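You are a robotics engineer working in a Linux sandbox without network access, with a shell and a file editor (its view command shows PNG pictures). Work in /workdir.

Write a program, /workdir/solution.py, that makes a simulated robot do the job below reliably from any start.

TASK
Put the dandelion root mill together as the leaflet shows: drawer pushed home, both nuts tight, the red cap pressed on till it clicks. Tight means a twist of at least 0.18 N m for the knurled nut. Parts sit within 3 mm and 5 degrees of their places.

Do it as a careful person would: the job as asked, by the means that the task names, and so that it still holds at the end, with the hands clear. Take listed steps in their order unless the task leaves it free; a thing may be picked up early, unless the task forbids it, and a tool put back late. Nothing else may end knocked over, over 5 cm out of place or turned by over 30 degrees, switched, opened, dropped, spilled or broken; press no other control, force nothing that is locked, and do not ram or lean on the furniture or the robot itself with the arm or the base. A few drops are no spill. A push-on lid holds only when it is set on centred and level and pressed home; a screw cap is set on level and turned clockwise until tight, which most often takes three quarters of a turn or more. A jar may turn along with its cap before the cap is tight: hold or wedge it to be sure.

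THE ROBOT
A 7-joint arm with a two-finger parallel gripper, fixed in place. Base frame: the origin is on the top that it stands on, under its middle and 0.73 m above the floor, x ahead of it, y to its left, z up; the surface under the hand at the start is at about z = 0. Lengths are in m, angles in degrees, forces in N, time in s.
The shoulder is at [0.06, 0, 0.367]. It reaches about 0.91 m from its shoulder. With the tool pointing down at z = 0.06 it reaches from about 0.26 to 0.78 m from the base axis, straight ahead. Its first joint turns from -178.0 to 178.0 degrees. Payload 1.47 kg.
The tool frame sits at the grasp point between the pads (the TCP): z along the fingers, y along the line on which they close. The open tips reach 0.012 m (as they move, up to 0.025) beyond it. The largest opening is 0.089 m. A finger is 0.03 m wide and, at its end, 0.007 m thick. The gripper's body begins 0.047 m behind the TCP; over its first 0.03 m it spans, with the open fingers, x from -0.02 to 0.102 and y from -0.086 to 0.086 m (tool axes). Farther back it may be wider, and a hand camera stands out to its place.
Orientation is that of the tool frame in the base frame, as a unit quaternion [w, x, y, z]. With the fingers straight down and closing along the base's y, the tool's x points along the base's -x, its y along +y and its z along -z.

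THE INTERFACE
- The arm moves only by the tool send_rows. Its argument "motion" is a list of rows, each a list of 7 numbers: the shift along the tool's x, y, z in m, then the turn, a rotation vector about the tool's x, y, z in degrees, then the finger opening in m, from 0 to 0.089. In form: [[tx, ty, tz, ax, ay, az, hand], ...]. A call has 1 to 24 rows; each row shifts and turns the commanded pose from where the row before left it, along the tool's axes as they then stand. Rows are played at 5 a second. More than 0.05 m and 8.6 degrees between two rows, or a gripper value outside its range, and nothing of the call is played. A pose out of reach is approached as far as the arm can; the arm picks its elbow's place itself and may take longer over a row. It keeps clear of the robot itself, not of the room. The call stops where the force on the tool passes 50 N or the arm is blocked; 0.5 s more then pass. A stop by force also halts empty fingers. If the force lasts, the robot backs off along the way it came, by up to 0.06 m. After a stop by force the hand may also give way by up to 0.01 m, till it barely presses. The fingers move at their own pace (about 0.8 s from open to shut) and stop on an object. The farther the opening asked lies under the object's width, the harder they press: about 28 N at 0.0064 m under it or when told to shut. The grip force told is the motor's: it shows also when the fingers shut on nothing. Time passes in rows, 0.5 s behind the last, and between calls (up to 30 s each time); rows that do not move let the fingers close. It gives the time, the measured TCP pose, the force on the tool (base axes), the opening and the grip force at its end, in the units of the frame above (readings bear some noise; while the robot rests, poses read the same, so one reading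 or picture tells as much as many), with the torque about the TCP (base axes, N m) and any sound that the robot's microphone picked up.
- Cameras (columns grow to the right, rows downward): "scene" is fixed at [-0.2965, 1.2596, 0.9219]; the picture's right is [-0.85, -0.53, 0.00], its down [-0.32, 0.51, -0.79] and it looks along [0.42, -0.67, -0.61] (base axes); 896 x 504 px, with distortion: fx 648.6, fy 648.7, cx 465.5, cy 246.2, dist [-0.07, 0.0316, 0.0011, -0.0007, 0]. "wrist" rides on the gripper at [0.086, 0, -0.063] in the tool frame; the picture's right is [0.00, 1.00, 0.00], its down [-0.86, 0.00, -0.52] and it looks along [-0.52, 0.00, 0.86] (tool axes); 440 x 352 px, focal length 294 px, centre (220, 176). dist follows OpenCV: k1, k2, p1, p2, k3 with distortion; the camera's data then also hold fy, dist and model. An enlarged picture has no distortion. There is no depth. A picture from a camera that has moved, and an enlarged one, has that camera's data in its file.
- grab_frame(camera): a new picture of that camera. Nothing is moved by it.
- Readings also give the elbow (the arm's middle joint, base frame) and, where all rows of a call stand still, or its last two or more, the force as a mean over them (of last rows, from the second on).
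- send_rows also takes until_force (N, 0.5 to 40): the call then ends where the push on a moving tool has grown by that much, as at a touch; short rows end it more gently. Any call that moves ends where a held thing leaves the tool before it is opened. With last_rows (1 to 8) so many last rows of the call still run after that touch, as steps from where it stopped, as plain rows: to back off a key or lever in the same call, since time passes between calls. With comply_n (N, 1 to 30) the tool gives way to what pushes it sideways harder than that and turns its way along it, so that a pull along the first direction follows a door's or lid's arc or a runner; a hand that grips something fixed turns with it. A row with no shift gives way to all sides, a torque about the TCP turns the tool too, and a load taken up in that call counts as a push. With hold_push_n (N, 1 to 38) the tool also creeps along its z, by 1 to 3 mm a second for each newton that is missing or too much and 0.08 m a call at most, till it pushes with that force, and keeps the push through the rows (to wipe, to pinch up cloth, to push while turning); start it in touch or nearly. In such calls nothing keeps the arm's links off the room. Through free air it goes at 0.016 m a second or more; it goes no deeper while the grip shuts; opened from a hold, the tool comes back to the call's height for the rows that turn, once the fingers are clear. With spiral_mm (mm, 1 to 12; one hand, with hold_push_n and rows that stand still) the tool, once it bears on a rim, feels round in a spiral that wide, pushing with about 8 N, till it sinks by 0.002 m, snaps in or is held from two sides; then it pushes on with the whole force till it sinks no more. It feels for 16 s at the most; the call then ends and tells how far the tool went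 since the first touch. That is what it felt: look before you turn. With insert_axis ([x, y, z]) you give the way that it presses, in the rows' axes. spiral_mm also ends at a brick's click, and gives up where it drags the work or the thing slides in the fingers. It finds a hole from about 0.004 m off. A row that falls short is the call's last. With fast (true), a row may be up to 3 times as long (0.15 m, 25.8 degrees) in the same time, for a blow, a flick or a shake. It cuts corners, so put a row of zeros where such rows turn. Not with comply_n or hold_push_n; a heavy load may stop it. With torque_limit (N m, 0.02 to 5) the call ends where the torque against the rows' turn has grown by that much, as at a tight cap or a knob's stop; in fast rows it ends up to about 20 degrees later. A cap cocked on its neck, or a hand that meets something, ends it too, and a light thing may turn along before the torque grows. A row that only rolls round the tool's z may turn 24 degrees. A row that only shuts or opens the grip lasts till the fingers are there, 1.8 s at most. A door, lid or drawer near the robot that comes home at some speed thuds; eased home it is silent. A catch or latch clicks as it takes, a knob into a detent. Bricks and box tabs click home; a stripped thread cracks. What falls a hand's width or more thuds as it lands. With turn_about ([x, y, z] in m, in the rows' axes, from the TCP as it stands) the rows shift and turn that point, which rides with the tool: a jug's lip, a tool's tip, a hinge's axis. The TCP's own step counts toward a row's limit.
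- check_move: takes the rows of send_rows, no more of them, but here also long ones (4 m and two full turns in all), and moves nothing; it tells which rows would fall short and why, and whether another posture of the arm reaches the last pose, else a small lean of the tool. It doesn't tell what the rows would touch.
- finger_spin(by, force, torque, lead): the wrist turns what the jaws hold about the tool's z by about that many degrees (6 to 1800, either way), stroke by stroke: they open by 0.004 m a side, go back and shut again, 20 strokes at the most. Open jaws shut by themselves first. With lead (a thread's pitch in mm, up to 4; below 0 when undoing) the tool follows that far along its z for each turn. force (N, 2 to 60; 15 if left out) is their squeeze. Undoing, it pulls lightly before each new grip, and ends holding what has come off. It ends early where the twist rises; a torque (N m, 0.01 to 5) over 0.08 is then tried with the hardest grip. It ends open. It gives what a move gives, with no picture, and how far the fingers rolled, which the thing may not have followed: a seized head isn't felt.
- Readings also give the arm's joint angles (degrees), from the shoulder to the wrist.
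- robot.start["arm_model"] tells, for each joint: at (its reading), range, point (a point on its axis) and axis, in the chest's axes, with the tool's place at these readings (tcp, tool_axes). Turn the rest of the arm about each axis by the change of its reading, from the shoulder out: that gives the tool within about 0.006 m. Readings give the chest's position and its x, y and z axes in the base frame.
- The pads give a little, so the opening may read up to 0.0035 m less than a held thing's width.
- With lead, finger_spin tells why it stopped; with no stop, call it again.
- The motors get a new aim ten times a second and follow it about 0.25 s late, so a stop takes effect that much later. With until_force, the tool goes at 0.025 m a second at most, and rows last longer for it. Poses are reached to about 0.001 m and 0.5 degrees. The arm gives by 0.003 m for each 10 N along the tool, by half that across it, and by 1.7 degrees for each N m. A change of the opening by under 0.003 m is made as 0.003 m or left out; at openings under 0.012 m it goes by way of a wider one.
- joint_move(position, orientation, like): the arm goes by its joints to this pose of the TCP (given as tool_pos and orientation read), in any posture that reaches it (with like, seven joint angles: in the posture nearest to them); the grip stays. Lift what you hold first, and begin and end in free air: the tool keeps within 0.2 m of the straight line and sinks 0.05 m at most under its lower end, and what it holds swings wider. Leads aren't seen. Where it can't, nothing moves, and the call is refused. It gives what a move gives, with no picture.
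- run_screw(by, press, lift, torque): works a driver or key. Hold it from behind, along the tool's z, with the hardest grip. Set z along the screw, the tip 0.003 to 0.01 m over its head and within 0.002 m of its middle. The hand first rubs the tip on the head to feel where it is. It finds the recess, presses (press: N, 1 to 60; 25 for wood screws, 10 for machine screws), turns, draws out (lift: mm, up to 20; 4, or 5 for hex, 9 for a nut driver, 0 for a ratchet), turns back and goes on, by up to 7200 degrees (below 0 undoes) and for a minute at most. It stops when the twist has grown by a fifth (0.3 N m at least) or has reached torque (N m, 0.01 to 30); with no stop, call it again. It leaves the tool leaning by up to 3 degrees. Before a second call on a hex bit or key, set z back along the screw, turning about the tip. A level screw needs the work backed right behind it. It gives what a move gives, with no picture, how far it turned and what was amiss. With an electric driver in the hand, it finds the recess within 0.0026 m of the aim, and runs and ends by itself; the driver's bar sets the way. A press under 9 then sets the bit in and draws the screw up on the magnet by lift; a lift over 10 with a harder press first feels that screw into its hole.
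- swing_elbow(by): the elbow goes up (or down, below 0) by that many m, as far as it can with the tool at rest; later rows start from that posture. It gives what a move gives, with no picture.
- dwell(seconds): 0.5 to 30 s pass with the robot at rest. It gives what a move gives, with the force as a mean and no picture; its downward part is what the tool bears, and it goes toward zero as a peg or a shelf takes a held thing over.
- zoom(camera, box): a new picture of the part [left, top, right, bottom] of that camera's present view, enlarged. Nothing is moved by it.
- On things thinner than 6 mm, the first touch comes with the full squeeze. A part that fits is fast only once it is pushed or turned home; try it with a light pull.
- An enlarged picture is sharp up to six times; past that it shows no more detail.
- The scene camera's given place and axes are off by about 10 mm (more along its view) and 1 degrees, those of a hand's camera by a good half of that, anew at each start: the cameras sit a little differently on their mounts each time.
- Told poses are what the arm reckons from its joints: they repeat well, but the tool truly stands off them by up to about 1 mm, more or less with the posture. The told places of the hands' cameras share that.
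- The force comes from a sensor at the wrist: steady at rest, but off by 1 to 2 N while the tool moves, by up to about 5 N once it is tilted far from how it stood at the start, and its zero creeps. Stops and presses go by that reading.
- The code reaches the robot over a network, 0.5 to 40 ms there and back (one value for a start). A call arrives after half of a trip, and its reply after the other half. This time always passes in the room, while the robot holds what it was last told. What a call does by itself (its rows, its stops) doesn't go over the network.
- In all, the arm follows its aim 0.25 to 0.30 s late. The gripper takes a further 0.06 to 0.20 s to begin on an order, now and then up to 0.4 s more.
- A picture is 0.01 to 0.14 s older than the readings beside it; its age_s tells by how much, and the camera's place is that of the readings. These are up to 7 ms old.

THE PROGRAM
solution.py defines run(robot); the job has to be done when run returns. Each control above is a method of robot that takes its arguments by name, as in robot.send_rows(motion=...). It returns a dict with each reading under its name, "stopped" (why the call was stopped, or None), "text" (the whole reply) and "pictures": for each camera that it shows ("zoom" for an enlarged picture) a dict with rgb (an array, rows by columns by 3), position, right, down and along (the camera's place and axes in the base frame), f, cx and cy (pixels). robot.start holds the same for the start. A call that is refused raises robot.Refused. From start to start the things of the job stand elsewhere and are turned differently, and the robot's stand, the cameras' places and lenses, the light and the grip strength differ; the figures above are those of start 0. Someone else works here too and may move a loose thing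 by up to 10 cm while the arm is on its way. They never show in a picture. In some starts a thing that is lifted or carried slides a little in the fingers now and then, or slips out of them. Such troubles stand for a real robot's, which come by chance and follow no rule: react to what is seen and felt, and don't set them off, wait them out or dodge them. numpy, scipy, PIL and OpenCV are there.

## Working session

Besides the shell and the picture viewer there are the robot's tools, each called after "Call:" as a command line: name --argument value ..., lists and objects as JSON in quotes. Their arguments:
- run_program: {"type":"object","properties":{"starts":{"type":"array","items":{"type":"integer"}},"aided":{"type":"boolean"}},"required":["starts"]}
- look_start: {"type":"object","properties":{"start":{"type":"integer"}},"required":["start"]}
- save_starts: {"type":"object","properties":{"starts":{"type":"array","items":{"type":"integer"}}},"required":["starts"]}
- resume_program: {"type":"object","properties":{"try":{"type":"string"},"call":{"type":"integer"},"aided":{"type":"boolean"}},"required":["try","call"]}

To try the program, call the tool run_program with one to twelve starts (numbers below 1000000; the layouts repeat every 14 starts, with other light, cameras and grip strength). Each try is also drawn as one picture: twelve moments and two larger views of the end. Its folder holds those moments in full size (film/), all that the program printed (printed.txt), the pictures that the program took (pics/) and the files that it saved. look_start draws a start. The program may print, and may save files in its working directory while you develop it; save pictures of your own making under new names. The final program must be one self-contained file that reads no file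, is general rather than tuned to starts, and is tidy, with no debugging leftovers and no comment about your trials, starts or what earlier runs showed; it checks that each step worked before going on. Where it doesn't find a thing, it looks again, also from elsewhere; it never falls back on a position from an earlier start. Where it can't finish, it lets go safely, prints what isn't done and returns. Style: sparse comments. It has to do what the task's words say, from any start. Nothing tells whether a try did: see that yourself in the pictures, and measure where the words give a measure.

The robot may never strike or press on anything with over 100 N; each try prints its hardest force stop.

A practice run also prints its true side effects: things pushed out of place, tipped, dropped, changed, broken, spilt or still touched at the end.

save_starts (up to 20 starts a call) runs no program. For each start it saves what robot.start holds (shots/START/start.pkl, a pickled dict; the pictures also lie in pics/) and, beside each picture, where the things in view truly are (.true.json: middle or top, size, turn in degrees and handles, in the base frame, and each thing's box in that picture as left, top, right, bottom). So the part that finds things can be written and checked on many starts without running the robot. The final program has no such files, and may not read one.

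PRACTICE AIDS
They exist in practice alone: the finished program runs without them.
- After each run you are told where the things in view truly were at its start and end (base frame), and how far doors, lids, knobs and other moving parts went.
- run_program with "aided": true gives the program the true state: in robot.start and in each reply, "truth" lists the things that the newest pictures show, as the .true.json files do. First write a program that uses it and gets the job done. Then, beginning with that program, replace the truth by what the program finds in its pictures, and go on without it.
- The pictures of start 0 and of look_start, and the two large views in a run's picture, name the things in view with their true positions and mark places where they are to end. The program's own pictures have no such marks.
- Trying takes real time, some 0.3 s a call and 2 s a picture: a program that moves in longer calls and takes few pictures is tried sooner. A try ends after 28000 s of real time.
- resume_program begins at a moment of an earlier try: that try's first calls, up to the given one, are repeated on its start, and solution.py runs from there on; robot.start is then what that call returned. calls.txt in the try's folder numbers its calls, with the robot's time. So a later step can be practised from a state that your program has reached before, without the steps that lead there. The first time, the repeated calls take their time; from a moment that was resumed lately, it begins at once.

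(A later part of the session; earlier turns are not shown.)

```bash
cd /workdir && cat src/g_mill.py
```

```text
# ---------------------------------------------------------------- the job

SPINDLE_SEAT, NUT_SEAT, PLAY, TIGHT, TRIES = 66.0, 136.0, 2.8, 0.28, 10
DROOP = frame((0, 0, 0.7), (0, 4, 0))


class Assembly(Handling):
    """The leaflet's steps. Seats are poses in the mill's frame."""

    def __init__(self, robot):
        super().__init__(robot)
        self.drawer, self.holder, self.hopper, self.bridge = Thing(DRAWER), Thing(HOLDER), Thing(HOPPER), Thing(BRIDGE)
        self.crank, self.burr, self.nuts = Thing(CRANK), Thing(BURR), [Thing(NUT), Thing(NUT)]
        self.collar, self.cap, self.spindle = Thing(COLLAR), Thing(CAP), Thing(SPINDLE)
        self.loose = [self.drawer, self.holder, self.hopper, self.bridge, self.crank, self.burr, *self.nuts, self.collar, self.cap]
        self.things += self.loose + [self.spindle]
        self.spindle.base, self.holder.rider = self.holder, self.spindle
        self.nut_tools, self.tip, self.clicks_before_cap = {}, at(z=SPINDLE_SEAT), 0
        self.todo = [
            ("finding the mill", self.locate_mill),
            ("finding the parts", self.survey),
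            ("the drawer in its slot", self.slide_drawer_in),
            ("the drawer pushed home", self.push_drawer_home),
            ("the ring burr", lambda: self.stack(self.burr, at(z=SOCKET), 8)),
            ("the spindle", lambda: self.stack(self.spindle, at(z=SPINDLE_SEAT), 29)),
            ("the hopper", lambda: self.stack(self.hopper, at(z=DECK), 100, 5)),
            ("the bridge", self.fit_bridge),
            ("the left nut", lambda: self.start_nut(self.nuts[0], -STUD_X)),
            ("the left nut run down", lambda: self.run_down(self.nuts[0])),
            ("the right nut", lambda: self.start_nut(self.nuts[1], STUD_X)),
            ("both nuts tight", self.tighten_nuts),
            ("the collar", lambda: self.stack(self.collar, at(z=148), 39)),
            ("the crank", self.fit_crank),
            ("the cap", lambda: self.stack(self.cap, at(z=179.5), 7.5)),
            ("the cap pressed on", self.press_cap),
            ("the crank in line with the bridge", self.aim_crank)]

    def survey(self):
        self.find([thing for thing in self.loose if not thing.fitted and (thing.kind is not HOLDER or thing.rider)])

    def seatings(self, thing, hold, width, seat, rise):
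        """The turns of a seat, given in the base frame, that the hand can serve with this hold; the handiest come first."""
        def effort(pose):
            tool = pose @ inverse(hold)
            room = min(self.room(raised(tool, up), width + 9, [thing]) for up in (0, rise / 2, rise))
            reached = all(self.arm.chain.solve(raised(tool, up)) is not None for up in (0, rise))
            return abs(self.arm.chain.roll(tool)) + 6 * max(0, 12 - room) if reached and room > 0.5 else np.inf

        rolled = thing is self.spindle and thing.near is not None
        poses = [seat @ at(yaw=yaw) for yaw in range(0, 360, 15 if rolled else thing.kind.part.period or 15)]
        rated = sorted(((effort(pose), k) for k, pose in enumerate(poses)))
        return [poses[k] for cost, k in rated if cost < np.inf]

    def fetch(self, thing, seat, rise):
        """Takes a thing up, after standing it up or moving it if need be; gives the seat as turned to suit the grip."""
        def suits(hold, grip):
            return not thing.kind.period or self.seatings(thing, hold @ thing.kind.rest, grip.width, self.mill.pose @ seat, rise)

        for _ in range(12):
            if self.held is thing:
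                break
            self.locate(thing)
            kind = thing.kind
            option = self.best_grasp(thing, kind.grips, suits=suits) or self.best_grasp(thing, kind.rightings)
            if option is None:
                self.shift(thing)
            elif self.take(thing, option) and kind.rightings:
                self.stand_up(option[0])
        if self.held is not thing:
            raise Trouble(f"the {thing.kind.name} couldn't be taken up")
        rest = thing.kind.rest
        self.hold, thing.pose, thing.kind = self.hold @ rest, thing.pose @ rest, thing.kind.part
        seats = self.seatings(thing, self.hold, self.width, self.mill.pose @ seat, rise)
        if not seats:
            raise Trouble(f"the {thing.kind.name} can't reach its seat in this grip")
        return inverse(self.mill.pose) @ seats[0]

    def line_up(self, thing, seat, rise):
        """Brings a thing over its seat; gives the seat's pose as the camera shows it from there."""
        seat = self.fetch(thing, seat, rise)
        self.travel(self.mill.pose @ raised(seat, rise) @ inverse(self.hold))
        if not self.check_hold():
            raise Trouble(f"the {thing.kind.name} couldn't be made out in the fingers")
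        mill = self.measure_mill()
        pose = mill @ seat
        if thing in (self.collar, self.crank, self.cap):
            tip = self.measure_tip(mill)
            pose = at(*tip[:2, 3], pose[2, 3], yaw_of(pose) + wrap(yaw_of(tip) - yaw_of(pose), 90) * (thing is self.crank))
        if self.room(pose @ inverse(self.hold), self.width + 9, [thing]) < 0:
            raise Trouble(f"the {thing.kind.name} has slid in the fingers")
        return pose

    def measure_mill(self):
        """The mill's pose as the camera shows it from here, which takes out the arm's own errors."""
        others = self.surroundings([self.mill])
        mill, share = fit(IRONWORK, self.mill.pose, [self.picture()], 2.5, (3, 3, 1, FIXED, FIXED, 1), others)
        return mill if share > 0.4 else self.mill.pose

    def measure_tip(self, mill):
        """Where the spindle's tip stands and how its square is turned; where it is hidden, as it was last seen."""
        pose, others = mill @ self.tip, self.surroundings([self.spindle])
        view = self.picture(SPINDLE_TIP, pose, 8)
        if view.shows(apply(pose, ring_of(3.5, 113) + ring_of(2, 121)), others).mean() < 0.9:
            return pose
        tip, share = max((fit(SPINDLE_TIP, pose @ at(*off, 0, yaw), [view], 2, (2, 2, FIXED, FIXED, FIXED, 10), others)
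                          for yaw in (0, -22, 22, 45) for off in crosswise(1.5)), key=SHARE)
        if share > 0.6:
            self.tip = inverse(mill) @ tip
        return mill @ self.tip

    def height_over(self, seat):
        return (inverse(seat) @ self.arm.pose @ self.hold)[2, 3]

    def strayed(self, seat):
        return np.linalg.norm((inverse(seat) @ self.arm.pose @ self.hold)[:2, 3]) > 4

    def ease(self, zero):
        """Gives way to what pushes the hand."""
        self.arm.dwell()
        push = self.arm.force - zero
        if np.linalg.norm(push) > 2:
            self.arm.move(shifted(self.arm.aim, push * (0.15, 0.15, 0.25)))

    def lower(self, seat, entry, tolerance=3):
        """Lowers the held thing onto its seat, feeling round for the hole wherever it catches on a rim."""
        arm, thing = self.arm, self.held
        arm.move(raised(seat, entry + 4) @ inverse(self.hold), step=4, until_force=5)
        arm.rest()
        zero = arm.force
        for force in (4, 8, 8, 8, 8, 8):
            height = self.height_over(seat)
            arm.move(raised(arm.aim, -height - 1.5), step=1.2, until_force=force)
            if self.height_over(seat) > max(tolerance, height - 1.5):
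                self.check_hold()
                if self.height_over(seat) > tolerance and not self.strayed(seat):
                    arm.feel_round()
            self.ease(zero)
            if self.strayed(seat):
                break
            if self.height_over(seat) < tolerance and self.holding():
                return
        arm.move(raised(arm.aim, entry + 10 - self.height_over(seat)), step=4, until_force=15)
        raise Trouble(f"the {thing.kind.name} didn't go down on its seat")

    def measure(self, thing, pose, spreads):
        """A fitted thing's pose in close pictures, or None. Looks from elsewhere while it seems to be off its seat."""
        top, side, seen = apply(pose, thing.model.middle), azimuth(self.arm.pose[:3, 0]), None
        for turn in (None, 70, -70):
            if turn is not None and not self.look_at(top, (200, 260), (0, -15), [side + turn + k for k in (0, -20, 20)]):
                continue
            view, others = self.picture(thing.model, pose, 10), self.surroundings([thing])
            fitted, share = max((fit(thing.model, raised(pose, up), [view], 2.5, spreads, others) for up in (0, -2.5, 2.5, 6)),
                                key=SHARE)
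            if share > 0.5:
                seen = fitted
                if apart(seen, pose) < PLAY:
                    break
        return seen

    def confirm(self, thing, pose):
        """Checks in a picture that a thing sits on its seat."""
        seen = self.measure(thing, pose, (1, 1, 1.5, 1, 1.5, 3))
        if seen is None or apart(seen, pose) > PLAY:
            thing.lose(pose[:3, 3])
            thing.pose = seen
            raise Trouble(f"the {thing.kind.name} isn't on its seat")
        thing.pose, thing.fitted = pose, True

    def stack(self, thing, seat, entry, short=0.0):
        """Sets a thing on a seat that it starts to pass onto at the height `entry` over it."""
        pose = self.line_up(thing, raised(seat, short), entry + 20)
        self.lower(pose, entry)
        self.let_go()
        self.confirm(thing, raised(pose, -short))

    def slide_drawer_in(self):
        """Enters the drawer on a slope, which takes it over low things that lie before the mill."""
        arm, drawer = self.arm, self.drawer
        way = [frame((0, y, 15.2 - 0.123 * (y + 52)), (-7, 0, 0)) for y in (-152, -130, -111)] + [at(0, -88, FOOT + 3)]
        for thing in self.loose[1:]:
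            if thing.pose is not None and min(clearance(drawer.model, self.mill.pose @ p, thing.model, thing.pose) for p in way) < 3:
                self.shift(thing)
        mill = self.line_up(drawer, way[0], 40) @ inverse(way[0])
        poses = [mill @ pose @ inverse(self.hold) for pose in way]
        if not (arm.move(poses[0], step=4, until_force=5) and arm.follow(poses[1:], step=2.5, turn=1.5, until_force=6)):
            arm.move(poses[0], step=8)
            raise Trouble("the drawer caught on its way in")
        arm.move(raised(poses[-1], -4), step=1, until_force=3)
        self.let_go()
        drawer.fitted = True

    def push_drawer_home(self):
        arm, drawer = self.arm, self.drawer
        home = self.mill.pose @ at(0, -50, FOOT)
        inward = home[:3, 1]
        arm.fingers(0)
        for side, reach in ((-90, 15), (0, 7), (180, 7)):
            end = home @ tool_down((0, -27 - reach, 15), side) @ at(z=-tip_depth(0))
            start = shifted(end, -55 * inward)
            if all(arm.chain.solve(pose) is not None and self.room(pose, 0, [drawer]) > 3 for pose in (start, end)):
                break
        self.travel(raised(start, 30))
        if not arm.move(start, step=4, until_force=5):
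            raise Trouble("something lies before the drawer")
        zero = arm.force
        arm.move(shifted(end, -6 * inward), step=4, until_force=25)
        for force in (15, 38):
            arm.dwell()
            arm.move(shifted(end, force / 2 * inward), step=1, until_force=float(np.clip(force - (zero - arm.force) @ inward, 2, 40)))
            arm.dwell()
            if (end - arm.pose)[:3, 3] @ inward < 1.8:
                break
        arm.follow([shifted(end, -15 * inward), raised(shifted(end, -35 * inward), 70)], step=12)
        seen = self.measure(drawer, home, (1, 5, 0.3, 0.3, 0.3, 2))
        if seen is None or apart(seen, home) > PLAY:
            raise Trouble("the drawer isn't home")
        drawer.pose = home

    def fit_bridge(self):
        """Draws the bridge against its studs, away from the crank's side: the crank's weight leans the spindle the other way."""
        pose = self.line_up(self.bridge, at(z=128), 79)
        self.lower(pose, 59)
        self.arm.move(shifted(self.arm.aim, -3 * self.mill.pose[:3, 0]), step=0.4, until_force=5)
        self.let_go()
        self.confirm(self.bridge, shifted(pose, -0.7 * self.mill.pose[:3, 0]))

    def start_nut(self, nut, x):
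        """Sets a nut on its stud and gives it the first turns."""
        arm = self.arm
        pose = self.line_up(nut, at(x, 0, NUT_SEAT), 35)
        if 180 - lean_of(self.hold) > 2 or abs(self.hold[0, 3]) > 3.5:
            raise Trouble("the nut has slid in the fingers")
        self.lower(pose, STUD_TOP - NUT_SEAT, 10)
        self.held = None
        arm.spin(720, TIGHT)
        nut.pose, nut.fitted, self.nut_tools[nut] = pose, True, arm.pose
        if self.nut_height(nut) is None and self.measure(nut, raised(pose, 4), (0.3, 0.3, 5, FIXED, FIXED, FIXED)) is None:
            nut.lose(pose[:3, 3])
            raise Trouble("the nut isn't on its stud")

    def nut_height(self, nut):
        """How far a nut stands over its seat, or None where it isn't seen on its stud."""
        seat = self.measure_mill() @ inverse(self.mill.pose) @ nut.pose
        view, others = self.picture(nut.model, raised(seat, 3), 10), self.surroundings([nut])
        seen, share = max((fit(nut.model, raised(seat, up), [view], 2, (0.3, 0.3, 5, FIXED, FIXED, FIXED), others)
                           for up in (0, 2, 4, 6, 8)), key=SHARE)
        return seen[2, 3] - seat[2, 3] if share > 0.5 else None

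    def turn_nut(self, nut, by):
        """Goes back to a nut if need be and turns it; tells whether it came tight."""
        arm, tool = self.arm, self.nut_tools[nut]
        if apart(arm.pose, tool) > 1:
            arm.fingers(38)
            self.travel(raised(tool, 25))
            if not arm.move(tool, step=3, until_force=5):
                raise Trouble("the fingers didn't get round the nut")
        tight = arm.spin(by, TIGHT)
        self.nut_tools[nut] = raised(arm.pose, max(0.0, NUT_SEAT + 29 - arm.pose[2, 3]))
        return tight

    def run_down(self, nut):
        """Leaves the first nut just short of the bridge: tightened alone it would lever the far end up."""
        for _ in range(8):
            height = self.nut_height(nut)
            if height is not None and height < 1.1:
                return
            if self.turn_nut(nut, 180 if height is None else 360 * min(height - 0.6, 2.4)):
                self.turn_nut(nut, -360)
        raise Trouble("the nut doesn't run down its stud")

    def tighten_nuts(self):
        for nut in (self.nuts[1], self.nuts[0], self.nuts[1]):
            if not any(self.turn_nut(nut, 900) for _ in range(5)):
                raise Trouble("a nut doesn't come tight")
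            height = self.nut_height(nut)
            if height is None or height > 2.5:
                self.turn_nut(nut, -360)
                raise Trouble("a nut binds above its seat")
        self.arm.move(raised(self.arm.aim, 60), step=15)

    def turn_crank(self):
        """Turns the held crank about the spindle till it points to the right, along the bridge."""
        pose = self.arm.aim @ self.hold
        turn = wrap(yaw_of(self.mill.pose) - yaw_of(self.arm.pose @ self.hold))
        self.arm.move(pose @ at(yaw=turn) @ inverse(self.hold), turn=2, torque_limit=0.6)

    def fit_crank(self):
        if self.held is None:
            self.look_at(apply(self.mill.pose @ self.tip, (0, 0, 105)), (170, 220), (0, -15))
            self.measure_tip(self.measure_mill())
        pose = self.line_up(self.crank, at(z=164), 43)
        self.lower(pose, 23)
        self.turn_crank()
        self.let_go()
        self.tip, self.clicks_before_cap = at(*self.tip[:3, 3]), self.arm.clicks
        self.confirm(self.crank, at(*pose[:3, 3], yaw_of(self.mill.pose)) @ DROOP)

    def press_cap(self):
        """Presses the cap with the shut finger tips, ever harder and always straight down, till it clicks."""
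        arm = self.arm
        tool = tool_down(apply(self.cap.pose, (0, 0, 17)), azimuth(arm.aim[:3, 0])) @ at(z=-tip_depth(0))
        if arm.clicks == self.clicks_before_cap:
            arm.fingers(0)
            self.travel(raised(tool, 15))
            zero = arm.force
            arm.move(raised(tool, -3), step=2, until_force=3)
            for _ in range(12):
                push = arm.force - zero
                if arm.clicks > self.clicks_before_cap or push[2] > 41:
                    break
                arm.move(shifted(arm.aim, 0.15 * push * (1, 1, 0) - 2.5 * UP))
            arm.follow([tool, raised(tool, 50)], step=10)
        if arm.clicks == self.clicks_before_cap:
            raise Trouble("the cap didn't click")

    def aim_crank(self):
        """Checks that the crank still points along the bridge, and turns it back where it doesn't."""
        crank = self.crank
        for _ in range(3):
            self.look_at(crank.middle, (230, 280), (-15, 0))
            view, others = self.picture(crank.model, crank.pose, 25), self.surroundings([crank])
            seen, share = max((fit(crank.model, upright(crank.pose, 164) @ at(yaw=yaw) @ DROOP, [view], 3, (1, 1, 1, 1, 2, 10), others)
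                               for yaw in range(-42, 43, 6)), key=SHARE)
            if share < 0.4:
                raise Trouble("the crank couldn't be made out")
            crank.pose = at(*crank.pose[:2, 3], 164, yaw_of(seen))
            if abs(wrap(yaw_of(seen) - yaw_of(self.mill.pose))) < 2:
                return
            option = self.best_grasp(crank, CRANK.grips)
            if option is not None:
                self.travel(self.grasp_pose(crank.pose, *option) @ at(z=-45))
                self.close_on(crank, self.grasp_pose(crank.pose, *option), option[0])
                self.turn_crank()
                self.let_go()
        raise Trouble("the crank doesn't stay in line")

    def recover(self):
        """Empties the hand after a step has gone wrong, and notes where a lost thing fell."""
        arm, thing = self.arm, self.held
        arm.rest()
        if thing is not None and not self.holding():
            self.held = None
            thing.lose(apply(arm.pose @ self.hold, thing.model.middle))
        elif thing is not None and thing.kind is not SPINDLE:
            self.put_aside()
        self.straighten()

    def put_spindle_back(self):
        if self.held is self.spindle:
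            for pose in self.seatings(self.spindle, self.hold, self.width, raised(self.holder.pose, 12), 30)[:1]:
                self.travel(raised(pose, 30) @ inverse(self.hold))
                self.check_hold()
                self.lower(pose, 8)
                self.let_go()

    def withdraw(self):
        self.arm.move(raised(self.arm.aim, max(0.0, 330 - self.arm.aim[2, 3])), step=20)

    def build(self):
        failures = 0
        while self.todo and failures < TRIES:
            try:
                if failures:
                    self.recover()
                self.todo[0][1]()
                del self.todo[0]
                failures = 0
            except Exception as trouble:
                failures += getattr(trouble, "weight", 1)
                print(f"{self.todo[0][0]}: {trouble}")
        for step in (self.recover, self.put_spindle_back) * bool(self.todo) + (self.withdraw,):
            with suppress(Trouble, self.robot.Refused):
                step()
        print("Not done: " + "; ".join(name for name, _ in self.todo) if self.todo else "The mill is put together.")


def run(robot):
    Assembly(robot).build()
```

```bash
cd /workdir && cat src/d_arm.py src/e_bench.py
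```

```text
# ---------------------------------------------------------------- the arm

OPEN = 89.0


class Kinematics:
    """The arm's chain, solved with the elbow up."""

    def __init__(self, start):
        model = start["arm_model"]
        chest = frame(np.array(start["chest position"]) * 1000)
        self.zero = np.array(model["at"])
        self.points = apply(chest, np.array(model["point"]) * 1000)
        self.axes = unit(model["axis"])
        self.tool = chest @ frame(np.array(model["tcp"]) * 1000, Rotation.from_matrix(np.array(model["tool_axes"]).T).as_matrix())
        self.hub = self.points[0] * (1, 1, 0)

    def forward(self, joints):
        pose, points, axes = np.eye(4), [], []
        turns = Rotation.from_rotvec(self.axes * (joints - self.zero)[:, None], degrees=True).as_matrix()
        for point, axis, turn in zip(self.points, self.axes, turns):
            points.append(apply(pose, point))
            axes.append(pose[:3, :3] @ axis)
            pose = pose @ frame(point - turn @ point, turn)
        return pose @ self.tool, np.array(points), np.array(axes)

    def bearing(self, point):
        return azimuth(point - self.hub)

    def roll(self, pose):
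        """About what the last joint reads at this pose."""
        return wrap(self.bearing(pose[:3, 3]) - azimuth(np.cross(UP, pose[:3, 1])))

    def solve(self, pose):
        """Joint angles for a pose, or None where they would lie near a limit."""
        joints = np.array([self.bearing(pose[:3, 3]), 20.0, 0, 105, 0, 55, self.roll(pose)])
        free = [0, 1, 3, 4, 5, 6]
        for _ in range(25):
            tool, points, axes = self.forward(joints)
            error = np.r_[pose[:3, 3] - tool[:3, 3], np.radians(rotvec(pose @ inverse(tool))) * 300]
            if np.abs(error).max() < 0.5:
                usable = 36 < joints[3] < 175 and -80 < joints[5] < 150 and abs(joints[6]) < 150
                return joints if usable and joints[1] < 110 and abs(joints[4]) < 80 else None
            jacobian = np.c_[np.cross(axes, tool[:3, 3] - points), axes * 300][free].T
            step = np.degrees(np.linalg.solve(jacobian.T @ jacobian + 30 * np.eye(6), jacobian.T @ error))
            joints[free] += step * min(1.0, 25 / np.abs(step).max())
        return None


class Arm:
    """Turns poses in the base frame into the robot's rows and keeps its last readings."""

    def __init__(self, robot):
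        self.robot = robot
        self.chain = Kinematics(robot.start)
        self.opening, self.clicks = OPEN, 0
        self.read(robot.start)
        self.aim = self.pose

    def read(self, reply):
        w, x, y, z = reply["orientation"]
        self.pose = frame(np.array(reply["tool_pos"]) * 1000, Rotation.from_quat([x, y, z, w]).as_matrix())
        self.force, self.torque = np.array(reply["ft_force"]), np.array(reply["ft_torque"])
        self.gap, self.grip = reply["finger_gap"] * 1000, reply["finger_force"]
        self.joints = np.array(reply["joint angles"])
        self.stopped, self.text = reply["stopped"], reply["text"]
        self.clicks += any(line.startswith("heard") and ("click" in line or "snap" in line) for line in self.text.splitlines())

    def follow(self, poses, step=40.0, turn=8.0, **options):
        """Goes through the poses in straight lines; tells whether it got to the end without a stop."""
        rows, last = [], self.aim
        for pose in poses:
            way, swing = pose[:3, 3] - last[:3, 3], rotvec(inverse(last) @ pose)
            count = int(np.ceil(max(np.linalg.norm(way) / step, np.linalg.norm(swing) / turn, 1e-6)))
            for k in range(count):
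                axes = last[:3, :3] @ rotation(swing * k / count)
                rows.append([*(way @ axes / count / 1000), *(swing / count)])
            last = pose
        for k in range(0, len(rows), 24):
            self.send(rows[k:k + 24], **options)
            if self.stopped:
                return False
        arrived = apart(self.pose, last) < 5 and np.linalg.norm(rotvec(inverse(last) @ self.pose)) < 3
        self.aim = self.pose if not arrived and "out of reach" in self.text else last
        return arrived

    def send(self, rows, **options):
        motion = [[float(v) for v in (*row, self.opening / 1000)] for row in rows]
        self.read(self.robot.send_rows(motion=motion, **options))
        if self.stopped or "hold_push_n" in options:
            self.aim = self.pose

    def move(self, pose, **options):
        return self.follow([pose], **options)

    def dwell(self):
        self.read(self.robot.dwell(seconds=0.5))

    def rest(self):
        """Lets the arm settle in free air; later moves count from where it then stands."""
        self.dwell()
        self.aim = self.pose

    def lift_elbow(self):
        if abs(self.joints[2]) > 20 and self.joints[1] > 10:
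            self.read(self.robot.swing_elbow(by=0.3))

    def fingers(self, opening):
        self.opening = float(np.clip(opening, 0, OPEN))
        self.send([[0] * 6])

    def feel_round(self):
        """Pushes straight down in a small spiral till what it holds sinks in."""
        self.send([[0] * 6], hold_push_n=9, spiral_mm=4, insert_axis=[float(v) for v in -UP @ self.aim[:3, :3]])

    def spin(self, by, torque):
        """Screws down what stands between the fingers; tells whether the twist rose to the torque."""
        self.read(self.robot.finger_spin(by=float(by), force=15, torque=torque, lead=float(np.sign(by))))
        self.aim, self.opening = self.pose, self.gap
        return "rose to the torque" in self.text

    def swing(self, pose):
        """Goes to a pose in free air by the joints, into the elbow-up posture."""
        x, y, z, w = Rotation.from_matrix(pose[:3, :3]).as_quat()
        self.read(self.robot.joint_move(position=[float(v) for v in pose[:3, 3] / 1000],
                                        orientation=[float(v) for v in (w, x, y, z)],
                                        like=[float(v) for v in self.chain.solve(pose)]))
        self.aim = self.pose

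    def drawn_in(self, pose, least=380):
        """A pose high up and within easy reach, at the same bearing, with the fingers down."""
        out, roll = pose[:3, 3] - self.chain.hub, np.clip(self.chain.roll(pose), -120, 120)
        place = self.chain.hub + heading(azimuth(out)) * np.clip(np.hypot(*out[:2]), least, 470) + UP * 340
        return tool_down(place, azimuth(out) - roll)

    def arc(self, start, end):
        """Poses from start to end round the arm's foot, such that the last joint stays in its range."""
        ends = []
        for pose in (start, end):
            out = pose[:3, 3] - self.chain.hub
            bearing, roll = self.chain.bearing(pose[:3, 3]), self.chain.roll(pose)
            lean = rotvec(inverse(tool_down(pose[:3, 3], bearing - roll)) @ pose)
            ends.append(np.r_[np.hypot(out[0], out[1]), out[2], bearing, roll, lean])
        turned = abs((ends[1] - ends[0])[2] - (ends[1] - ends[0])[3])
        count = int(max(apart(start, end) / 36, turned / 7, np.linalg.norm((ends[1] - ends[0])[4:]) / 7)) + 1
        return [tool_down(self.chain.hub + heading(v[2]) * v[0] + UP * v[1], v[2] - v[3]) @ frame(turn=v[4:])
                for v in np.linspace(*ends, count + 1)[1:]]


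# ---------------------------------------------------------------- seeing and moving about the bench

class Trouble(Exception):
    """A step went wrong in a way that another try may mend."""

    weight = 1


class Lost(Trouble):
    """A thing wasn't found anywhere."""

    weight = 4


class Thing:
    """One thing on the bench. One that stands in a holder, its `base`, is found by that and goes where it goes."""

    def __init__(self, kind):
        self.kind, self.place, self.base, self.rider = kind, None, self, None
        self.fitted, self.misses, self.near = False, 0, None

    @property
    def model(self):
        return EMPTY_HOLDER if self.kind is HOLDER and self.rider is None else self.kind.model

    @property
    def pose(self):
        if self.base is self:
            return self.place
        return None if self.base.pose is None else raised(self.base.pose, 12)

    @pose.setter
    def pose(self, pose):
        self.place = pose

    @property
    def middle(self):
        return apply(self.pose, self.model.middle)

    @property
    def kinds(self):
        """The ways it may stand or lie: any, once it has been lost."""
        part = self.kind.part
        return [self.kind] if self.near is None else [kind for kind in (part, *part.falls) if kind.paint]

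    def lose(self, near):
        self.pose, self.near, self.fitted = None, near * (1, 1, 0), False

    def leave_base(self):
        if self.base is not self:
            self.place, self.base.rider = self.pose, None
            self.base = self


class Bench:
    """What is known of the bench, and how the hand looks at it and gets about it."""

    def __init__(self, robot):
        self.robot, self.arm = robot, Arm(robot)
        self.mount = np.eye(4)
        self.sensor = View(robot.start["pictures"]["wrist"], self.mount)
        self.lens = inverse(self.arm.pose) @ self.sensor.told
        self.fixtures = [(STAND, np.eye(4))]
        self.mill = Thing(MILL)
        self.things, self.loose = [self.mill], []
        self.held, self.hold, self.width = None, None, 0.0
        self.colour = None

    def bodies(self, but=()):
        """The models and poses of all things whose place is known."""
        return [(t.model, t.pose) for t in self.things if t.pose is not None and t not in but]

    def surroundings(self, but=()):
        """What may hide something from the camera: the other things, with the held one where it hangs."""
        hanging = [] if self.held is None or self.held in but else [(self.held.model, self.arm.pose @ self.hold)]
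        return self.fixtures + self.bodies([*but, self.held]) + hanging

    def picture(self, model=None, pose=None, margin=0.0):
        """A picture from the hand's camera, enlarged about what shows of a model where one is given."""
        screens = [(finger_screen(round(self.arm.gap)), self.arm.pose)]
        self.sensor.told, self.sensor.screens = self.arm.pose @ self.lens, screens
        points = [] if model is None else apply(pose, model.cloud)[self.sensor.shows(apply(pose, model.cloud))]
        if len(points) < 5:
            return View(self.robot.grab_frame(camera="wrist")["pictures"]["wrist"], self.mount, screens)
        pixels, size = self.sensor.project(points), self.sensor.size
        span = np.ptp(pixels, axis=0) + 2 * margin * self.sensor.f / np.linalg.norm(points.mean(0) - self.sensor.eye)
        half = size / 2 * np.clip((span / size).max(), 1 / 6, 0.99)
        centre = np.clip((pixels.min(0) + pixels.max(0)) / 2, half, size - half)
        window = [float(v) for v in (*(centre - half), *(centre + half))]
        return View(self.robot.zoom(camera="wrist", box=window)["pictures"]["zoom"], self.mount, screens)

    def mosaic(self):
        """The hand camera's whole view at twice the size, joined from four enlarged pictures."""
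        w, h = (float(v) for v in self.sensor.size / 2)
        tiles = [[self.robot.zoom(camera="wrist", box=[x, y, x + w, y + h])["pictures"]["zoom"] for x in (0, w)] for y in (0, h)]
        whole = dict(tiles[0][0], rgb=np.vstack([np.hstack([tile["rgb"] for tile in row]) for row in tiles]))
        return View(whole, self.mount, [(finger_screen(round(self.arm.gap)), self.arm.pose)])

    def room(self, tool, gap, but=(), hold=None):
        """The least distance from the hand, and from what it holds, to anything above the bench."""
        moving = [(hand(round(gap)), tool)]
        if hold is not None:
            moving.append((hold[0].model, tool @ hold[1]))
            but = [*but, hold[0]]
        return min(clearance(*m, *o) for m in moving for o in self.fixtures + self.bodies(but))

    def route(self, stops):
        """A path through the stops, lifted over everything in between, and whether it is free and within reach."""
        arm, gap = self.arm, round(max(self.arm.gap, self.arm.opening))
        hold = None if self.held is None else (self.held, self.hold)
        lowest = hand(gap).cloud if hold is None else np.vstack([hand(gap).cloud, apply(self.hold, self.held.model.cloud)])
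        tall = [t.pose[:2, 3] for t in self.things if t.kind is SPINDLE and t.pose is not None and not t.fitted and t is not self.held]
        path, lifts = stops[:1] + [pose for ends in zip(stops, stops[1:]) for pose in arm.arc(*ends)], []
        rooms = [min(15.0, self.room(raised(pose, 400), gap, hold=hold)) for pose in path]
        for pose, room in zip(path, rooms):
            floor = 150 if hold is None or any(np.linalg.norm(pose[:2, 3] - p) < 190 for p in tall) else 60
            lift = max(0.0, floor - apply(pose, lowest)[:, 2].min())
            while lift < 330 and self.room(raised(pose, lift), gap, hold=hold) < room - 1:
                lift += 15
            lifts.append(lift)
        heights = [pose[2, 3] + lift for pose, lift in zip(path, lifts)]
        path = [raised(pose, max(heights[max(0, k - 1):k + 2]) - pose[2, 3]) for k, pose in enumerate(path)]
        free = max(lifts) < 330 and min(rooms) > min(rooms[0], rooms[-1]) - 1
        return path + stops[-1:], free and all(arm.chain.solve(pose) is not None for pose in path[1:])

    def go(self, goal):
        arm = self.arm
        inner = [arm.drawn_in(arm.aim), arm.drawn_in(goal)]
        for by_way_of in ([], inner[1:], inner[:1], inner):
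            path, free = self.route([arm.aim, *by_way_of, goal])
            if free:
                break
        if not arm.follow(path):
            raise Trouble(f"the arm didn't get where it was sent ({arm.stopped or 'out of reach'})")

    def straighten(self, limit=25):
        """Untwists the arm where its elbow has wandered. It starts with the upper arm upright, where the hand swings least."""
        arm = self.arm
        if abs(arm.joints[2]) > limit:
            high = arm.drawn_in(arm.aim, 470)
            self.go(high)
            arm.lift_elbow()
            with suppress(self.robot.Refused):
                arm.swing(shifted(high, 55 * heading(arm.chain.bearing(high[:3, 3]))))

    def travel(self, goal):
        """Goes up, across and down to a pose, and comes to rest there."""
        self.straighten(60)
        self.go(goal)
        self.arm.lift_elbow()
        if abs(self.arm.joints[2]) > 50 and goal[2, 3] < 150:
            self.straighten()
            self.go(goal)
        self.arm.rest()

    def viewpoints(self, point, distances, pitches, sides=range(0, 360, 15)):
        """Free, reachable tool poses with the point in the middle of the picture; the handiest come first."""
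        bearing, roll = self.arm.chain.bearing(point), self.arm.chain.roll(self.arm.aim)
        sides = sorted(sides, key=lambda side: abs(wrap(bearing - side) - roll))
        for distance in distances:
            for pitch in pitches:
                for side in sides:
                    tool = tool_down((0, 0, 0), side, pitch)
                    tool = shifted(tool, point - apply(tool @ self.lens, (0, 0, distance)))
                    if self.arm.chain.solve(tool) is not None and self.room(tool, self.arm.opening) > 25:
                        yield tool

    def look_at(self, point, distances, pitches, sides=range(0, 360, 15)):
        """Takes the camera to face a point; tells whether there was a way to."""
        tool = next(self.viewpoints(np.asarray(point, float), distances, pitches, sides), None)
        if tool is not None:
            self.travel(tool)
        return tool is not None

    def sight_mill(self):
        """The mill and the leaflet as the fixed camera shows them; the arm moves aside if it hides them."""
        for bearing in (None, 0, 70, -70):
            if bearing is not None:
                self.arm.swing(tool_down(self.arm.chain.hub + heading(bearing) * 300 + UP * 420, bearing))
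            scene = View(self.robot.grab_frame(camera="scene")["pictures"]["scene"])
            mill, share = find_mill(scene, (350, 0), 650)
            leaflet = find_leaflet(scene, mill[:3, 3]) if share > 0.55 else None
            if leaflet is not None:
                return upright(mill), upright(leaflet)
        raise Trouble("the mill's base and its leaflet weren't found")

    def locate_mill(self):
        """Measures the mill from several sides, and so learns how the hand's camera sits on its mount."""
        self.mill.pose, leaflet = self.sight_mill()
        offset = inverse(self.mill.pose) @ leaflet
        self.place_leaflet(leaflet)
        self.straighten()
        top, yaws = apply(self.mill.pose, (0, 0, 70)), [yaw_of(self.mill.pose) + k for k in (-3, 0, 3)]
        bearing, way = self.arm.chain.bearing(top), np.sign(self.arm.joints[6])
        looks = [(115, 270, -25), (60, 230, 15), (0, 300, -20), (-50, 230, 15), (-110, 260, -10),
                 (-80, 300, 0), (-20, 260, 0), (30, 300, -10), (90, 260, 0)]
        sightings = []
        for roll, distance, pitch in looks:
            if len(sightings) < 5 and self.look_at(top, (distance, 330, 400), (pitch, 0),
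                                                   [bearing - way * roll + k for k in (0, -15, 15)]):
                view = self.picture()
                pose, share = find_mill(view, top, 150, yaws)
                if share > 0.6 and abs(wrap(yaw_of(pose) - yaws[1])) < 8:
                    sightings.append((view, pose))
        if len(sightings) < 3:
            raise Trouble("the mill's base couldn't be measured")
        self.mill.pose, _ = fit_mount(upright(sightings[0][1]), sightings, self.mount)
        self.place_leaflet(upright(self.mill.pose @ offset))

    def place_leaflet(self, pose):
        """The wall runs along the mill's back, no nearer than the leaflet's rear foot."""
        self.leaflet = pose
        rear = apply(inverse(self.mill.pose) @ pose, BEHIND_LEAFLET.cloud)[:, 1].max()
        self.fixtures[1:3] = [(BEHIND_LEAFLET, pose), (WALL, self.mill.pose @ at(y=rear))]

    def plans(self, spots, distances):
        """Pictures of the bench from above these places."""
        plans = []
        for spot in spots:
            if self.look_at(spot, distances, (-25, -15, 0, 15)):
                self.arm.fingers(0)
                view = self.mosaic()
                plans.append(Plan(view, view.eye, 420))
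        if self.colour is None and plans:
            self.colour = np.median([np.median(p.view.image[:450], (0, 1)) for p in plans], 0)
        return plans

    def identify(self, thing, plans, others):
        """The best match for a thing in these plans: its merit, pose and kind."""
        found = [(*best, kind) for kind in thing.kinds for best in sightings_of(kind, plans, self.colour, others)[:1]]
        return max(found, key=itemgetter(0), default=(0.0, None, thing.kind))

    def spot(self, things, plans, least):
        """Gives each of these things the best place that the pictures show for it; returns those not found."""
        for thing in things:
            thing.pose = None
        for thing in things:
            merit, pose, kind = self.identify(thing, plans, self.fixtures + self.bodies())
            if merit > least:
                thing.pose, thing.kind = pose, kind
        return [thing for thing in things if thing.pose is None]

    def find(self, things, near=None):
        """Looks for things, first round a place where one is given, then over the bench and beyond."""
        rounds = [] if near is None else [([near], (330, 380)), ([near + heading(a) * 130 for a in (0, 120, 240)], (330, 380))]
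        for spots in ([(-230, -150), (-230, 90), (30, 40), (30, -190), (290, -120)],
                      [(330, -260), (120, -330), (-130, -300), (-380, -60), (-360, 140), (-80, 170), (260, 20), (440, -80)]):
            rounds.append((apply(self.mill.pose, [(*spot, 0) for spot in spots]), (430, 380, 480)))
        plans = []
        for spots, distances in rounds:
            plans += self.plans(spots, distances)
            things = self.spot(things, plans, 0.52)
            if not things:
                return
        self.spot(things, plans, 0.38)
```

```bash
cd /workdir && cat src/b_models.py; cat tmp/drop.py; cat resume.sh
```

```text
# ---------------------------------------------------------------- the things

STUD_X, STUD_TOP, DECK, SOCKET, FOOT = 47.0, 149.5, 82.0, 74.0, 9.7
SLACK = 14.0
LEANS = (0, -15, 15, -25, 25, -35, 35, -45)
FIXED = 1e-4
FLAT = (30, 30, 0.7, FIXED, FIXED, 20)
FORWARD = frame(turn=(90, 0, 0))
ON_EDGE = frame(turn=np.array([[0.0, 0, 1], [1, 0, 0], [0, 1, 0]]))


def bore(radius, z0, z1, **options):
    return Round(radius, z0 - 0.01, z1 + 0.01, **options)


def ring_of(radius, z, count=12):
    return [heading(360 * k / count) * radius + UP * z for k in range(count)]


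class Kind:
    """One sort of thing. Its frame stands on the bench, z up.

    period: the yaw after which it looks the same, 0 if round. levels: heights of the edges seen from above.
    paint: a colour and points that show it. grips: those that it is fitted with. spare_grips: those that only move it.
    mistakes: yaws at which its outline looks nearly the same.
    """

    freedom = FLAT

    def __init__(self, name, model, period, levels, paint=None, grips=(), spare_grips=(), mistakes=(0,)):
        self.name, self.model, self.period, self.paint = name, model, period, paint
        self.grips, self.spare_grips, self.mistakes = list(grips), list(spare_grips), mistakes
        points, tangents = model.edges(UP * FAR)
        flat = np.abs(tangents[:, 2]) < 0.1
        chosen = [flat & (np.abs(points[:, 2] - z) < 0.3) for z in levels]
        self.outline = [(z, points[c], tangents[c]) for z, c in zip(levels, chosen)]
        self.height = model.cloud[:, 2].max()
        self.part, self.rest, self.falls, self.rightings = self, np.eye(4), [], []


class Fall(Kind):
    """A way that a part may lie after a fall: turned by `yaw`, then tipped by `lean` so that its top goes toward x.

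    `rest` is the part's pose in this kind's frame. rightings: the grips by which it is tipped back.
    """

    freedom = (30, 30, FIXED, FIXED, FIXED, 20)

    def __init__(self, part, lean, period, rightings, yaw=0.0, slope=0.0, model=None, grips=(), colour=None):
        model, turn = model or part.model, frame(turn=(0, lean, 0)) @ at(yaw=yaw) @ frame(turn=(0, slope, 0))
        rest = raised(turn, -apply(turn, model.cloud)[:, 2].min())
        model = Turned(model, rest)
        grid = np.mgrid[tuple(slice(low, high, 2) for low, high in zip(model.cloud.min(0), model.cloud.max(0)))].reshape(3, -1).T
        inside = grid[model.distance(grid) < -1]
        skin = inside[~model.blocks(inside + 2.5 * UP, UP * FAR)]
        spare = [Grip(g.point, g.width, (0, 180) if period else None) for g in (*rightings, *grips)]
        if lean == 90 and part is not CRANK:
            spare.append(Grip((model.middle[0], 0, 2), 2 * model.middle[0], (90, 270)))
        super().__init__(part.name, model, period, (), (colour or part.paint[0], skin[::len(skin) // 20 + 1]), grips, spare,
                         range(0, 360, 45 if model.radius < 25 else 180) if period else (0,))
        points, tangents = model.edges(UP * FAR)
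        levels = np.where(np.abs(tangents[:, 2]) < 0.7, np.round(points[:, 2] / 5) * 5, np.nan)
        self.outline = [(z, points[levels == z], tangents[levels == z]) for z in np.unique(levels[levels >= 0])]
        self.part, self.rest, self.rightings = part, rest, rightings
        part.falls.append(self)


class Grip:
    """Where the finger tips go, the width between them, and the camera's possible sides (None: any).

    offset: how far toward the camera's side the fingers stand. pitches: the hand's possible leans.
    turn: how the hand is turned from upright, in its own axes, to set a fallen thing down the right way.
    """

    def __init__(self, point, width, sides=None, offset=0.0, pitches=(0,), turn=(0, 65, 0), slack=SLACK):
        self.point, self.width, self.offset, self.pitches, self.turn = np.array(point, float), width, offset, pitches, turn
        self.sides, self.opening = range(0, 360, 15) if sides is None else sides, width + slack

    def cramped(self):
        """Ways to take this grip with less room: opened less, by the pads' edge or higher up."""
        return [Grip(self.point + UP * up, self.width, self.sides, offset, slack=6) for up in (0, 4) for offset in (0, -10, 10)]

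    def fits(self, model, hold):
        """Tells whether the open hand is clear of a model, and the shut pads would meet it."""
        tool = np.eye(4)
        return clearance(hand(round(self.opening)), tool, model, hold) > 0.5 > clearance(pads(self.width - 3), tool, model, hold)


def mill_model(wood):
    """The wooden parts have rounded edges, so close fits leave their rims out."""
    return Model([box(-60, 60, -52, 57, 62, DECK), box(-79.5, 79.5, -84.5, 64.5, 0, FOOT, rims=wood)]
                 + [box(*sorted((k * 43, k * 58)), -50, 55, FOOT, 62, rims=wood) for k in (-1, 1)]
                 + [Round(2.85, DECK, STUD_TOP, at(k * STUD_X), rims=(1,)) for k in (-1, 1)]
                 + [Round(4, FOOT, 12, at(x, y), rims=(1,), flanks=False) for x in (-70, 70) for y in (-70, 55)],
                 [hexagon(40.6, SOCKET, DECK + 0.01), bore(4, 62, SOCKET, rims=(1,))]
                 + [bore(1.75, 62, SOCKET, pose=frame(p), rims=(1,)) for p in ring_of(13.5, 0, 8)], 2.5)


MILL = Kind("mill", mill_model((0, 1)), 360, (FOOT, 12, DECK))
IRONWORK = mill_model(())

KNOB = at(z=20) @ FORWARD
DRAWER = Kind("drawer", Model(
    [Board(k * 37.35, k * 41.6, 0, 89.8, 0, 44, 1.9) for k in (-1, 1)] + [Board(-41.6, 41.6, *y, 0, 44, 1.9) for y in ((-3, 4.3), (85.4, 89.8))]
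    + [box(-38, 38, 3, 86, 0, 6, rims=()), Board(-50.2, 50.2, -7, 0, 0, 48.4, 1.4), Round(5.1, 7, 15.5, KNOB, ()),
       Round(5.1, 15.5, 18, KNOB, (), 9, False), Round(9, 18, 27.1, KNOB, (1,))],
    [box(-37.35, 37.35, 4.3, 85.4, 6, 20, rims=(0,))]),
    360, (44, 48.4), ("brown", [(x, y, 44) for x in (-25, 0, 25) for y in (20, 45, 70)]),
    [Grip((x, -1.4, 33), 11.3, (0, 180)) for x in (20, -20)],
    [Grip((0, 87.6, 23), 4.5, (0, 180))] + [Grip((x, y, 23), 4.5, (90, 270)) for x in (-39.5, 39.5) for y in (45, 25, 65)],
    (0, 90, 180, 270))

BURR = Kind("ring burr", Model([hexagon(40, 0, 21)], [bore(14.3, 0, 21)], 1.5),
            60, (21,), ("pale", ring_of(17, 21)), [Grip((0, 0, 10.5), 40, range(30, 390, 60))],
            [Grip((0, 0, 3), 40, range(30, 390, 60))])

SPINDLE = Kind("spindle", Model(
    [Round(3.7, 0, 8, rims=(), flanks=False), Round(12.05, 8, 21, top_radius=12.6, rims=(0,), flanks=False),
     Round(12.6, 21, 32, top_radius=5.2, rims=(1,), flanks=False), Round(5, 32, 70, rims=()),
     Round(5, 70, 98, rims=(1,), flanks=False), square(7.05, 98, 112.2),
     Round(2, 112.2, 120, rims=()), Round(2, 120, 121, top_radius=1.2, rims=(1,))], step=1.0),
    90, (), None, [Grip((0, 0, 78), 10, range(0, 360, 90), pitches=LEANS)])

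SPINDLE_TIP = Model([Round(5, 90, 98, rims=(1,), flanks=False), square(7.05, 98, 112.2), Round(2, 112.2, 114, rims=(), flanks=False),
                     Round(2, 114, 120, rims=()), Round(2, 120, 121, top_radius=1.2, rims=(1,))], step=0.6)

HOLDER = Kind("spindle holder", Model(
    [square(60, 0, 20), Round(12.3, 20, 33, top_radius=11.8, rims=(0,)), Round(11.8, 33, 44, top_radius=5.2, rims=()),
     Round(5, 44, 109.5), square(7.05, 109.5, 124.2), Round(2, 124.2, 133, rims=(1,))], step=2.0),
    90, (20,), ("pine", ring_of(22, 20)))

EMPTY_HOLDER = Model([square(60, 0, 20)])

HOPPER = Kind("hopper", Model([Round(27.2, 0, 12, rims=(0,)), Round(27.2, 12, 28, None, (), 29.85), Round(29.85, 28, 46, rims=(1,))],
                              [bore(24.35, 0, 12, rims=(0,)), bore(24.35, 12, 28, rims=(), top_radius=26.93), bore(26.93, 28, 46, rims=(1,))]),
              0, (46,), ("red", ring_of(28.4, 46)), [Grip((0, 0, 35), 59.5)], [Grip((0, 0, 24), 59.5)])

BRIDGE = Kind("bridge", Model([box(-60, 60, -11, 11, 0, 8), Round(10.5, 8, 20)],
                              [bore(5.25, 0, 20)] + [bore(3.65, 0, 8, pose=at(k * STUD_X)) for k in (-1, 1)], 1.5),
              180, (8, 20), ("iron", [(x, y, 8) for x in (-55, -35, -22, 22, 35, 55) for y in (-6, 6)]),
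              [Grip((0, 0, 2), 22, (0, 180))], [Grip((0, 0, 10), 21)])

NUT = Kind("nut", Model([Round(7, 0, 5.3, rims=(), flanks=False), Round(12.8, 5.3, 14, rims=(0,)),
                         Round(12.25, 14, 15, rims=(1,), flanks=False)], [bore(3.3, 0, 15)] * 4, 1.0),
           0, (15,), ("brass", ring_of(8, 15)), [Grip((0, 0, 5), 25.5)], [Grip((0, 0, 2), 25.5)])

COLLAR = Kind("collar", Model([Round(10, 0, 16)], [bore(5.35, 0, 16)], 1.0),
              0, (16,), ("pale", ring_of(7.7, 16)), [Grip((0, 0, 4), 20)])

CRANK = Kind("crank", Model(
    [square(21.7, 0, 12.8), box(10.85, 87.2, -7, 7, 0, 3.8), Round(6, 3.8, 20.5, at(77.8), (), 12.1),
     Round(12.1, 20.5, 31.2, at(77.8), (1,), 11.9), Round(11.9, 31.2, 34, at(77.8), (), 6, False)],
    [square(7.6, -0.01, 12.81)], 1.5),
    360, (3.8, 12.8, 31.2), ("iron", [(x, 0, 3.8) for x in range(15, 60, 6)]),
    [Grip((0, 0, 2), 22, (0, 180))], [Grip((35, 0, 1), 14, (0, 180)), Grip((0, 0, 5.5), 22, (90, 270))], (0, 180))

CAP = Kind("cap", Model([Round(9, 0, 14.3), Round(9, 14.3, 17, top_radius=4, rims=(), flanks=False)], step=1.0),
           0, (14.3,), ("red", ring_of(6.5, 15.5)), [Grip((0, 0, 3), 18)])

WHOLE_NUT = Model([Round(7.2, 0, 5.3, rims=(0,)), Round(12.7, 5.3, 14.2, rims=(0,)), Round(12.25, 14.2, 15, rims=(1,), flanks=False)], [bore(3.2, 0, 15)], 1.0)
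WHOLE_CAP = Model(CAP.model.solids + [Round(4, 16, 17, rims=(1,), flanks=False)], [bore(2.2, 0, 10, rims=(0,))] * 3, 1.0)
WHOLE_SPINDLE = Model([Round(3.7, 0, 8, rims=(0,)), Round(12.05, 8, 21, top_radius=12.6, rims=(0,)),
                       Round(12.6, 21, 32, top_radius=5.2, rims=(1,)), Round(5, 32, 98, rims=(1,)),
                       Round(4, 98, 112.2, rims=(1,)), Round(2, 112.2, 121, rims=(1,))], step=1.5)

Fall(HOPPER, 83.4, 360, [Grip((31, 0, 18), 59.5, (0,))])
Fall(HOPPER, 90, 360, [Grip((31, 0, 18), 59.5, (0,))])
Fall(HOPPER, 180, 0, [Grip((0, 0, 24), 55)])
Fall(BURR, 90, 360, [Grip((10.5, 0, 10), 46, (0,), 5.5)])
Fall(BRIDGE, 90, 360, [Grip((15, 0, 3), 21, (0,), 10, turn=(0, 58, 0))], yaw=90)
Fall(BRIDGE, 180, 180, [Grip((0, 0, 13), 22, (0, 180), turn=(side * 48, 0, 0)) for side in (-1, 1)])
Fall(NUT, 39, 360, [Grip((8, 0, 4), 25.5, (0,), 2, turn=(0, 36, 0))], model=WHOLE_NUT)
Fall(NUT, 90, 360, [Grip((10, 0, 5), 25.5, (0,), 8)], model=WHOLE_NUT)
Fall(NUT, 180, 0, [Grip((0, 0, 1.2), 25.5, None, 4, (15,))])
Fall(COLLAR, 90, 180, [Grip((8, 0, 3), 20, (0, 180), 9)])
Fall(CAP, 90, 360, [Grip((8, 0, 2.5), 18, (0,), 9)], model=WHOLE_CAP)
Fall(CAP, 180, 0, [Grip((0, 0, 4), 18, None, 7)], model=WHOLE_CAP)
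Fall(CRANK, 90, 360, [Grip((23, 77.8, 3), 24, (0,), 4)], yaw=90)
Fall(CRANK, 90, 360, [Grip((23, -77.8, 3), 24, (0,), 4)], yaw=-90)
Fall(CRANK, 180, 360, [Grip((0, 0, 4), 22, (0, 180), turn=(side * 40, 0, 0)) for side in (-1, 1)], slope=13.4)
Fall(SPINDLE, 95.5, 360, [], model=WHOLE_SPINDLE, grips=[Grip((62, 0, 1.2), 10, (180,), pitches=(-45, -55, -35))], colour="steel")

UNKNOWN = Model([Round(50, 0, 50)], step=4)
DRAWER_WAY = Model([box(-56, 56, -182, -80, 0, 60)], step=3)
LEAFLET = Model([Prism([(0, 0), (5, 0), (149, 262), (145, 265)], -210, 210, ON_EDGE)], step=6)
BEHIND_LEAFLET = Model([Prism([(0, 0), (195, 0), (155, 267), (143, 267)], -212, 212, ON_EDGE)], step=8)
WALL = Model([box(-1200, 1200, 0, 100, 0, 900)], step=60)
STAND = Model([box(-137, 138, -117, 218, 66, 102), Round(65, 0, 430, at(60)), Round(36, 102, 1100, at(-100, 180))], step=4)


def tip_depth(gap):
    """How far the finger tips reach beyond the TCP: the fingers hang on a parallel linkage."""
    return float(np.sqrt(55 ** 2 - (gap / 2 - 8.9) ** 2) - 30)


def finger_boxes(gap, boxes):
    return [box(-half, half, *sorted((k * (gap / 2 + y0), k * (gap / 2 + y1))), tip_depth(gap) - z0, tip_depth(gap) - z1)
            for k in (-1, 1) for half, y0, y1, z0, z1 in boxes]


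FINGER = [(15, 0, 7, 38, 0), (9, 7, 13, 38, 10), (16, 3, 19, 54, 38), (12, 17, 35, 72, 52)]


@lru_cache(None)
def pads(gap):
    return Model(finger_boxes(gap, FINGER[:1]), step=1.5)


@lru_cache(None)
def finger_screen(gap):
    return Model(finger_boxes(gap, [(x + 1, y0 - 0.6, y1 + 1, z0 + 1, z1 - 1) for x, y0, y1, z0, z1 in FINGER]), step=4)


@lru_cache(None)
def hand(gap):
    wide = max(52, gap / 2 + 42)
    body = [box(-20, 20, -52, 52, -95, -47), box(-12, 12, -wide, wide, -95, -50), box(-38, 38, -52, 52, -155, -85),
            box(-58, -20, -23, 23, -135, -85), box(68, 110, -22, 22, -105, -52), box(35, 80, -12, 12, -150, -85),
            Round(56, -300, -155)]
    return Model(finger_boxes(gap, FINGER) + body, step=3)


# ======== dev fault injection
_RNG = None; _DROP = dict(armed=False, done=set())
_lift = Assembly.lift
def _lift2(self):
    global _RNG
    if _RNG is None: _RNG = np.random.default_rng(int(abs(self.mount[:3, 3].sum()) * 1e4))
    _lift(self); t = self.held
    if t not in _DROP['done']:
        _DROP['done'].add(t); _DROP['armed'] = _RNG.random() < _CHANCE.get(t.kind.name, 0.5)
Assembly.lift = _lift2
_send = Arm.send
def _send2(self, rows, **options):
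    if not (_DROP['armed'] and len(rows) > 5 and not options): return _send(self, rows, **options)
    _DROP['armed'] = False; k = int(_RNG.integers(3, min(14, len(rows) - 2))); A = _S['A']
    motion = [[float(v) for v in (*row, (self.opening if j < k else min(89, self.opening + 25)) / 1000)] for j, row in enumerate(rows[:k + 3])]
    self.read(self.robot.send_rows(motion=motion)); self.aim = self.pose; _send(self, [[0] * 6])
    _log('DROPPED', A.held.kind.name, apply(inverse(A.mill.pose), self.pose[:3, 3])); self.stopped = 'dropped'
Arm.send = _send2
_find = Assembly.find
_NM = {'hopper': 'mill hopper', 'bridge': 'bearing bridge', 'nut': 'knurled nut', 'collar': 'spacer collar', 'cap': 'spindle cap', 'crank': 'mill crank', 'spindle': 'burr spindle', 'ring burr': 'ring burr', 'drawer': 'grounds drawer'}
def _find2(self, things, near=None):
    _find(self, things, near)
    if len(things) == 1:
        self.robot.grab_frame(camera='scene'); t = _S.get('truth') or []; t = t['things'] if isinstance(t, dict) else t
        for x in t:
            if x['name'] == _NM.get(things[0].kind.name): _log('    truth', apply(inverse(self.mill.pose), np.array(x['centre']) * 1000), 'tilt', x.get('tilt'), '| mine', None if things[0].pose is None else apply(inverse(self.mill.pose), things[0].middle))
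Assembly.find = _find2
_CHANCE = {'spindle': 0.8, 'hopper': 0.7, 'bridge': 0.7, 'ring burr': 0.7, 'nut': 0.25, 'drawer': 0.5}
#!/bin/bash
# ./resume.sh run:call [run:call ...] [extra.py] : dev build that resumes from the states logged at those calls
cd /workdir; python3 - "$@" <<'P'
import sys,glob,pickle,base64
S=[]
for a in sys.argv[1:]:
    if ':' in a:
        r,n=a.split(':'); s=pickle.load(open(glob.glob(f'runs/{r}*')[0]+'/log.pkl','rb'))['states'][int(n)]; s['n']=int(n); S.append(s)
open('tmp/resume.py','w').write(f"import base64\n_RESUMES = _pk.loads(base64.b64decode({base64.b64encode(pickle.dumps(S))!r}))\n")
P
./build.sh tmp/log.py tmp/resume.py $(for a in "$@"; do [[ $a == *.py ]] && echo $a; done)
```

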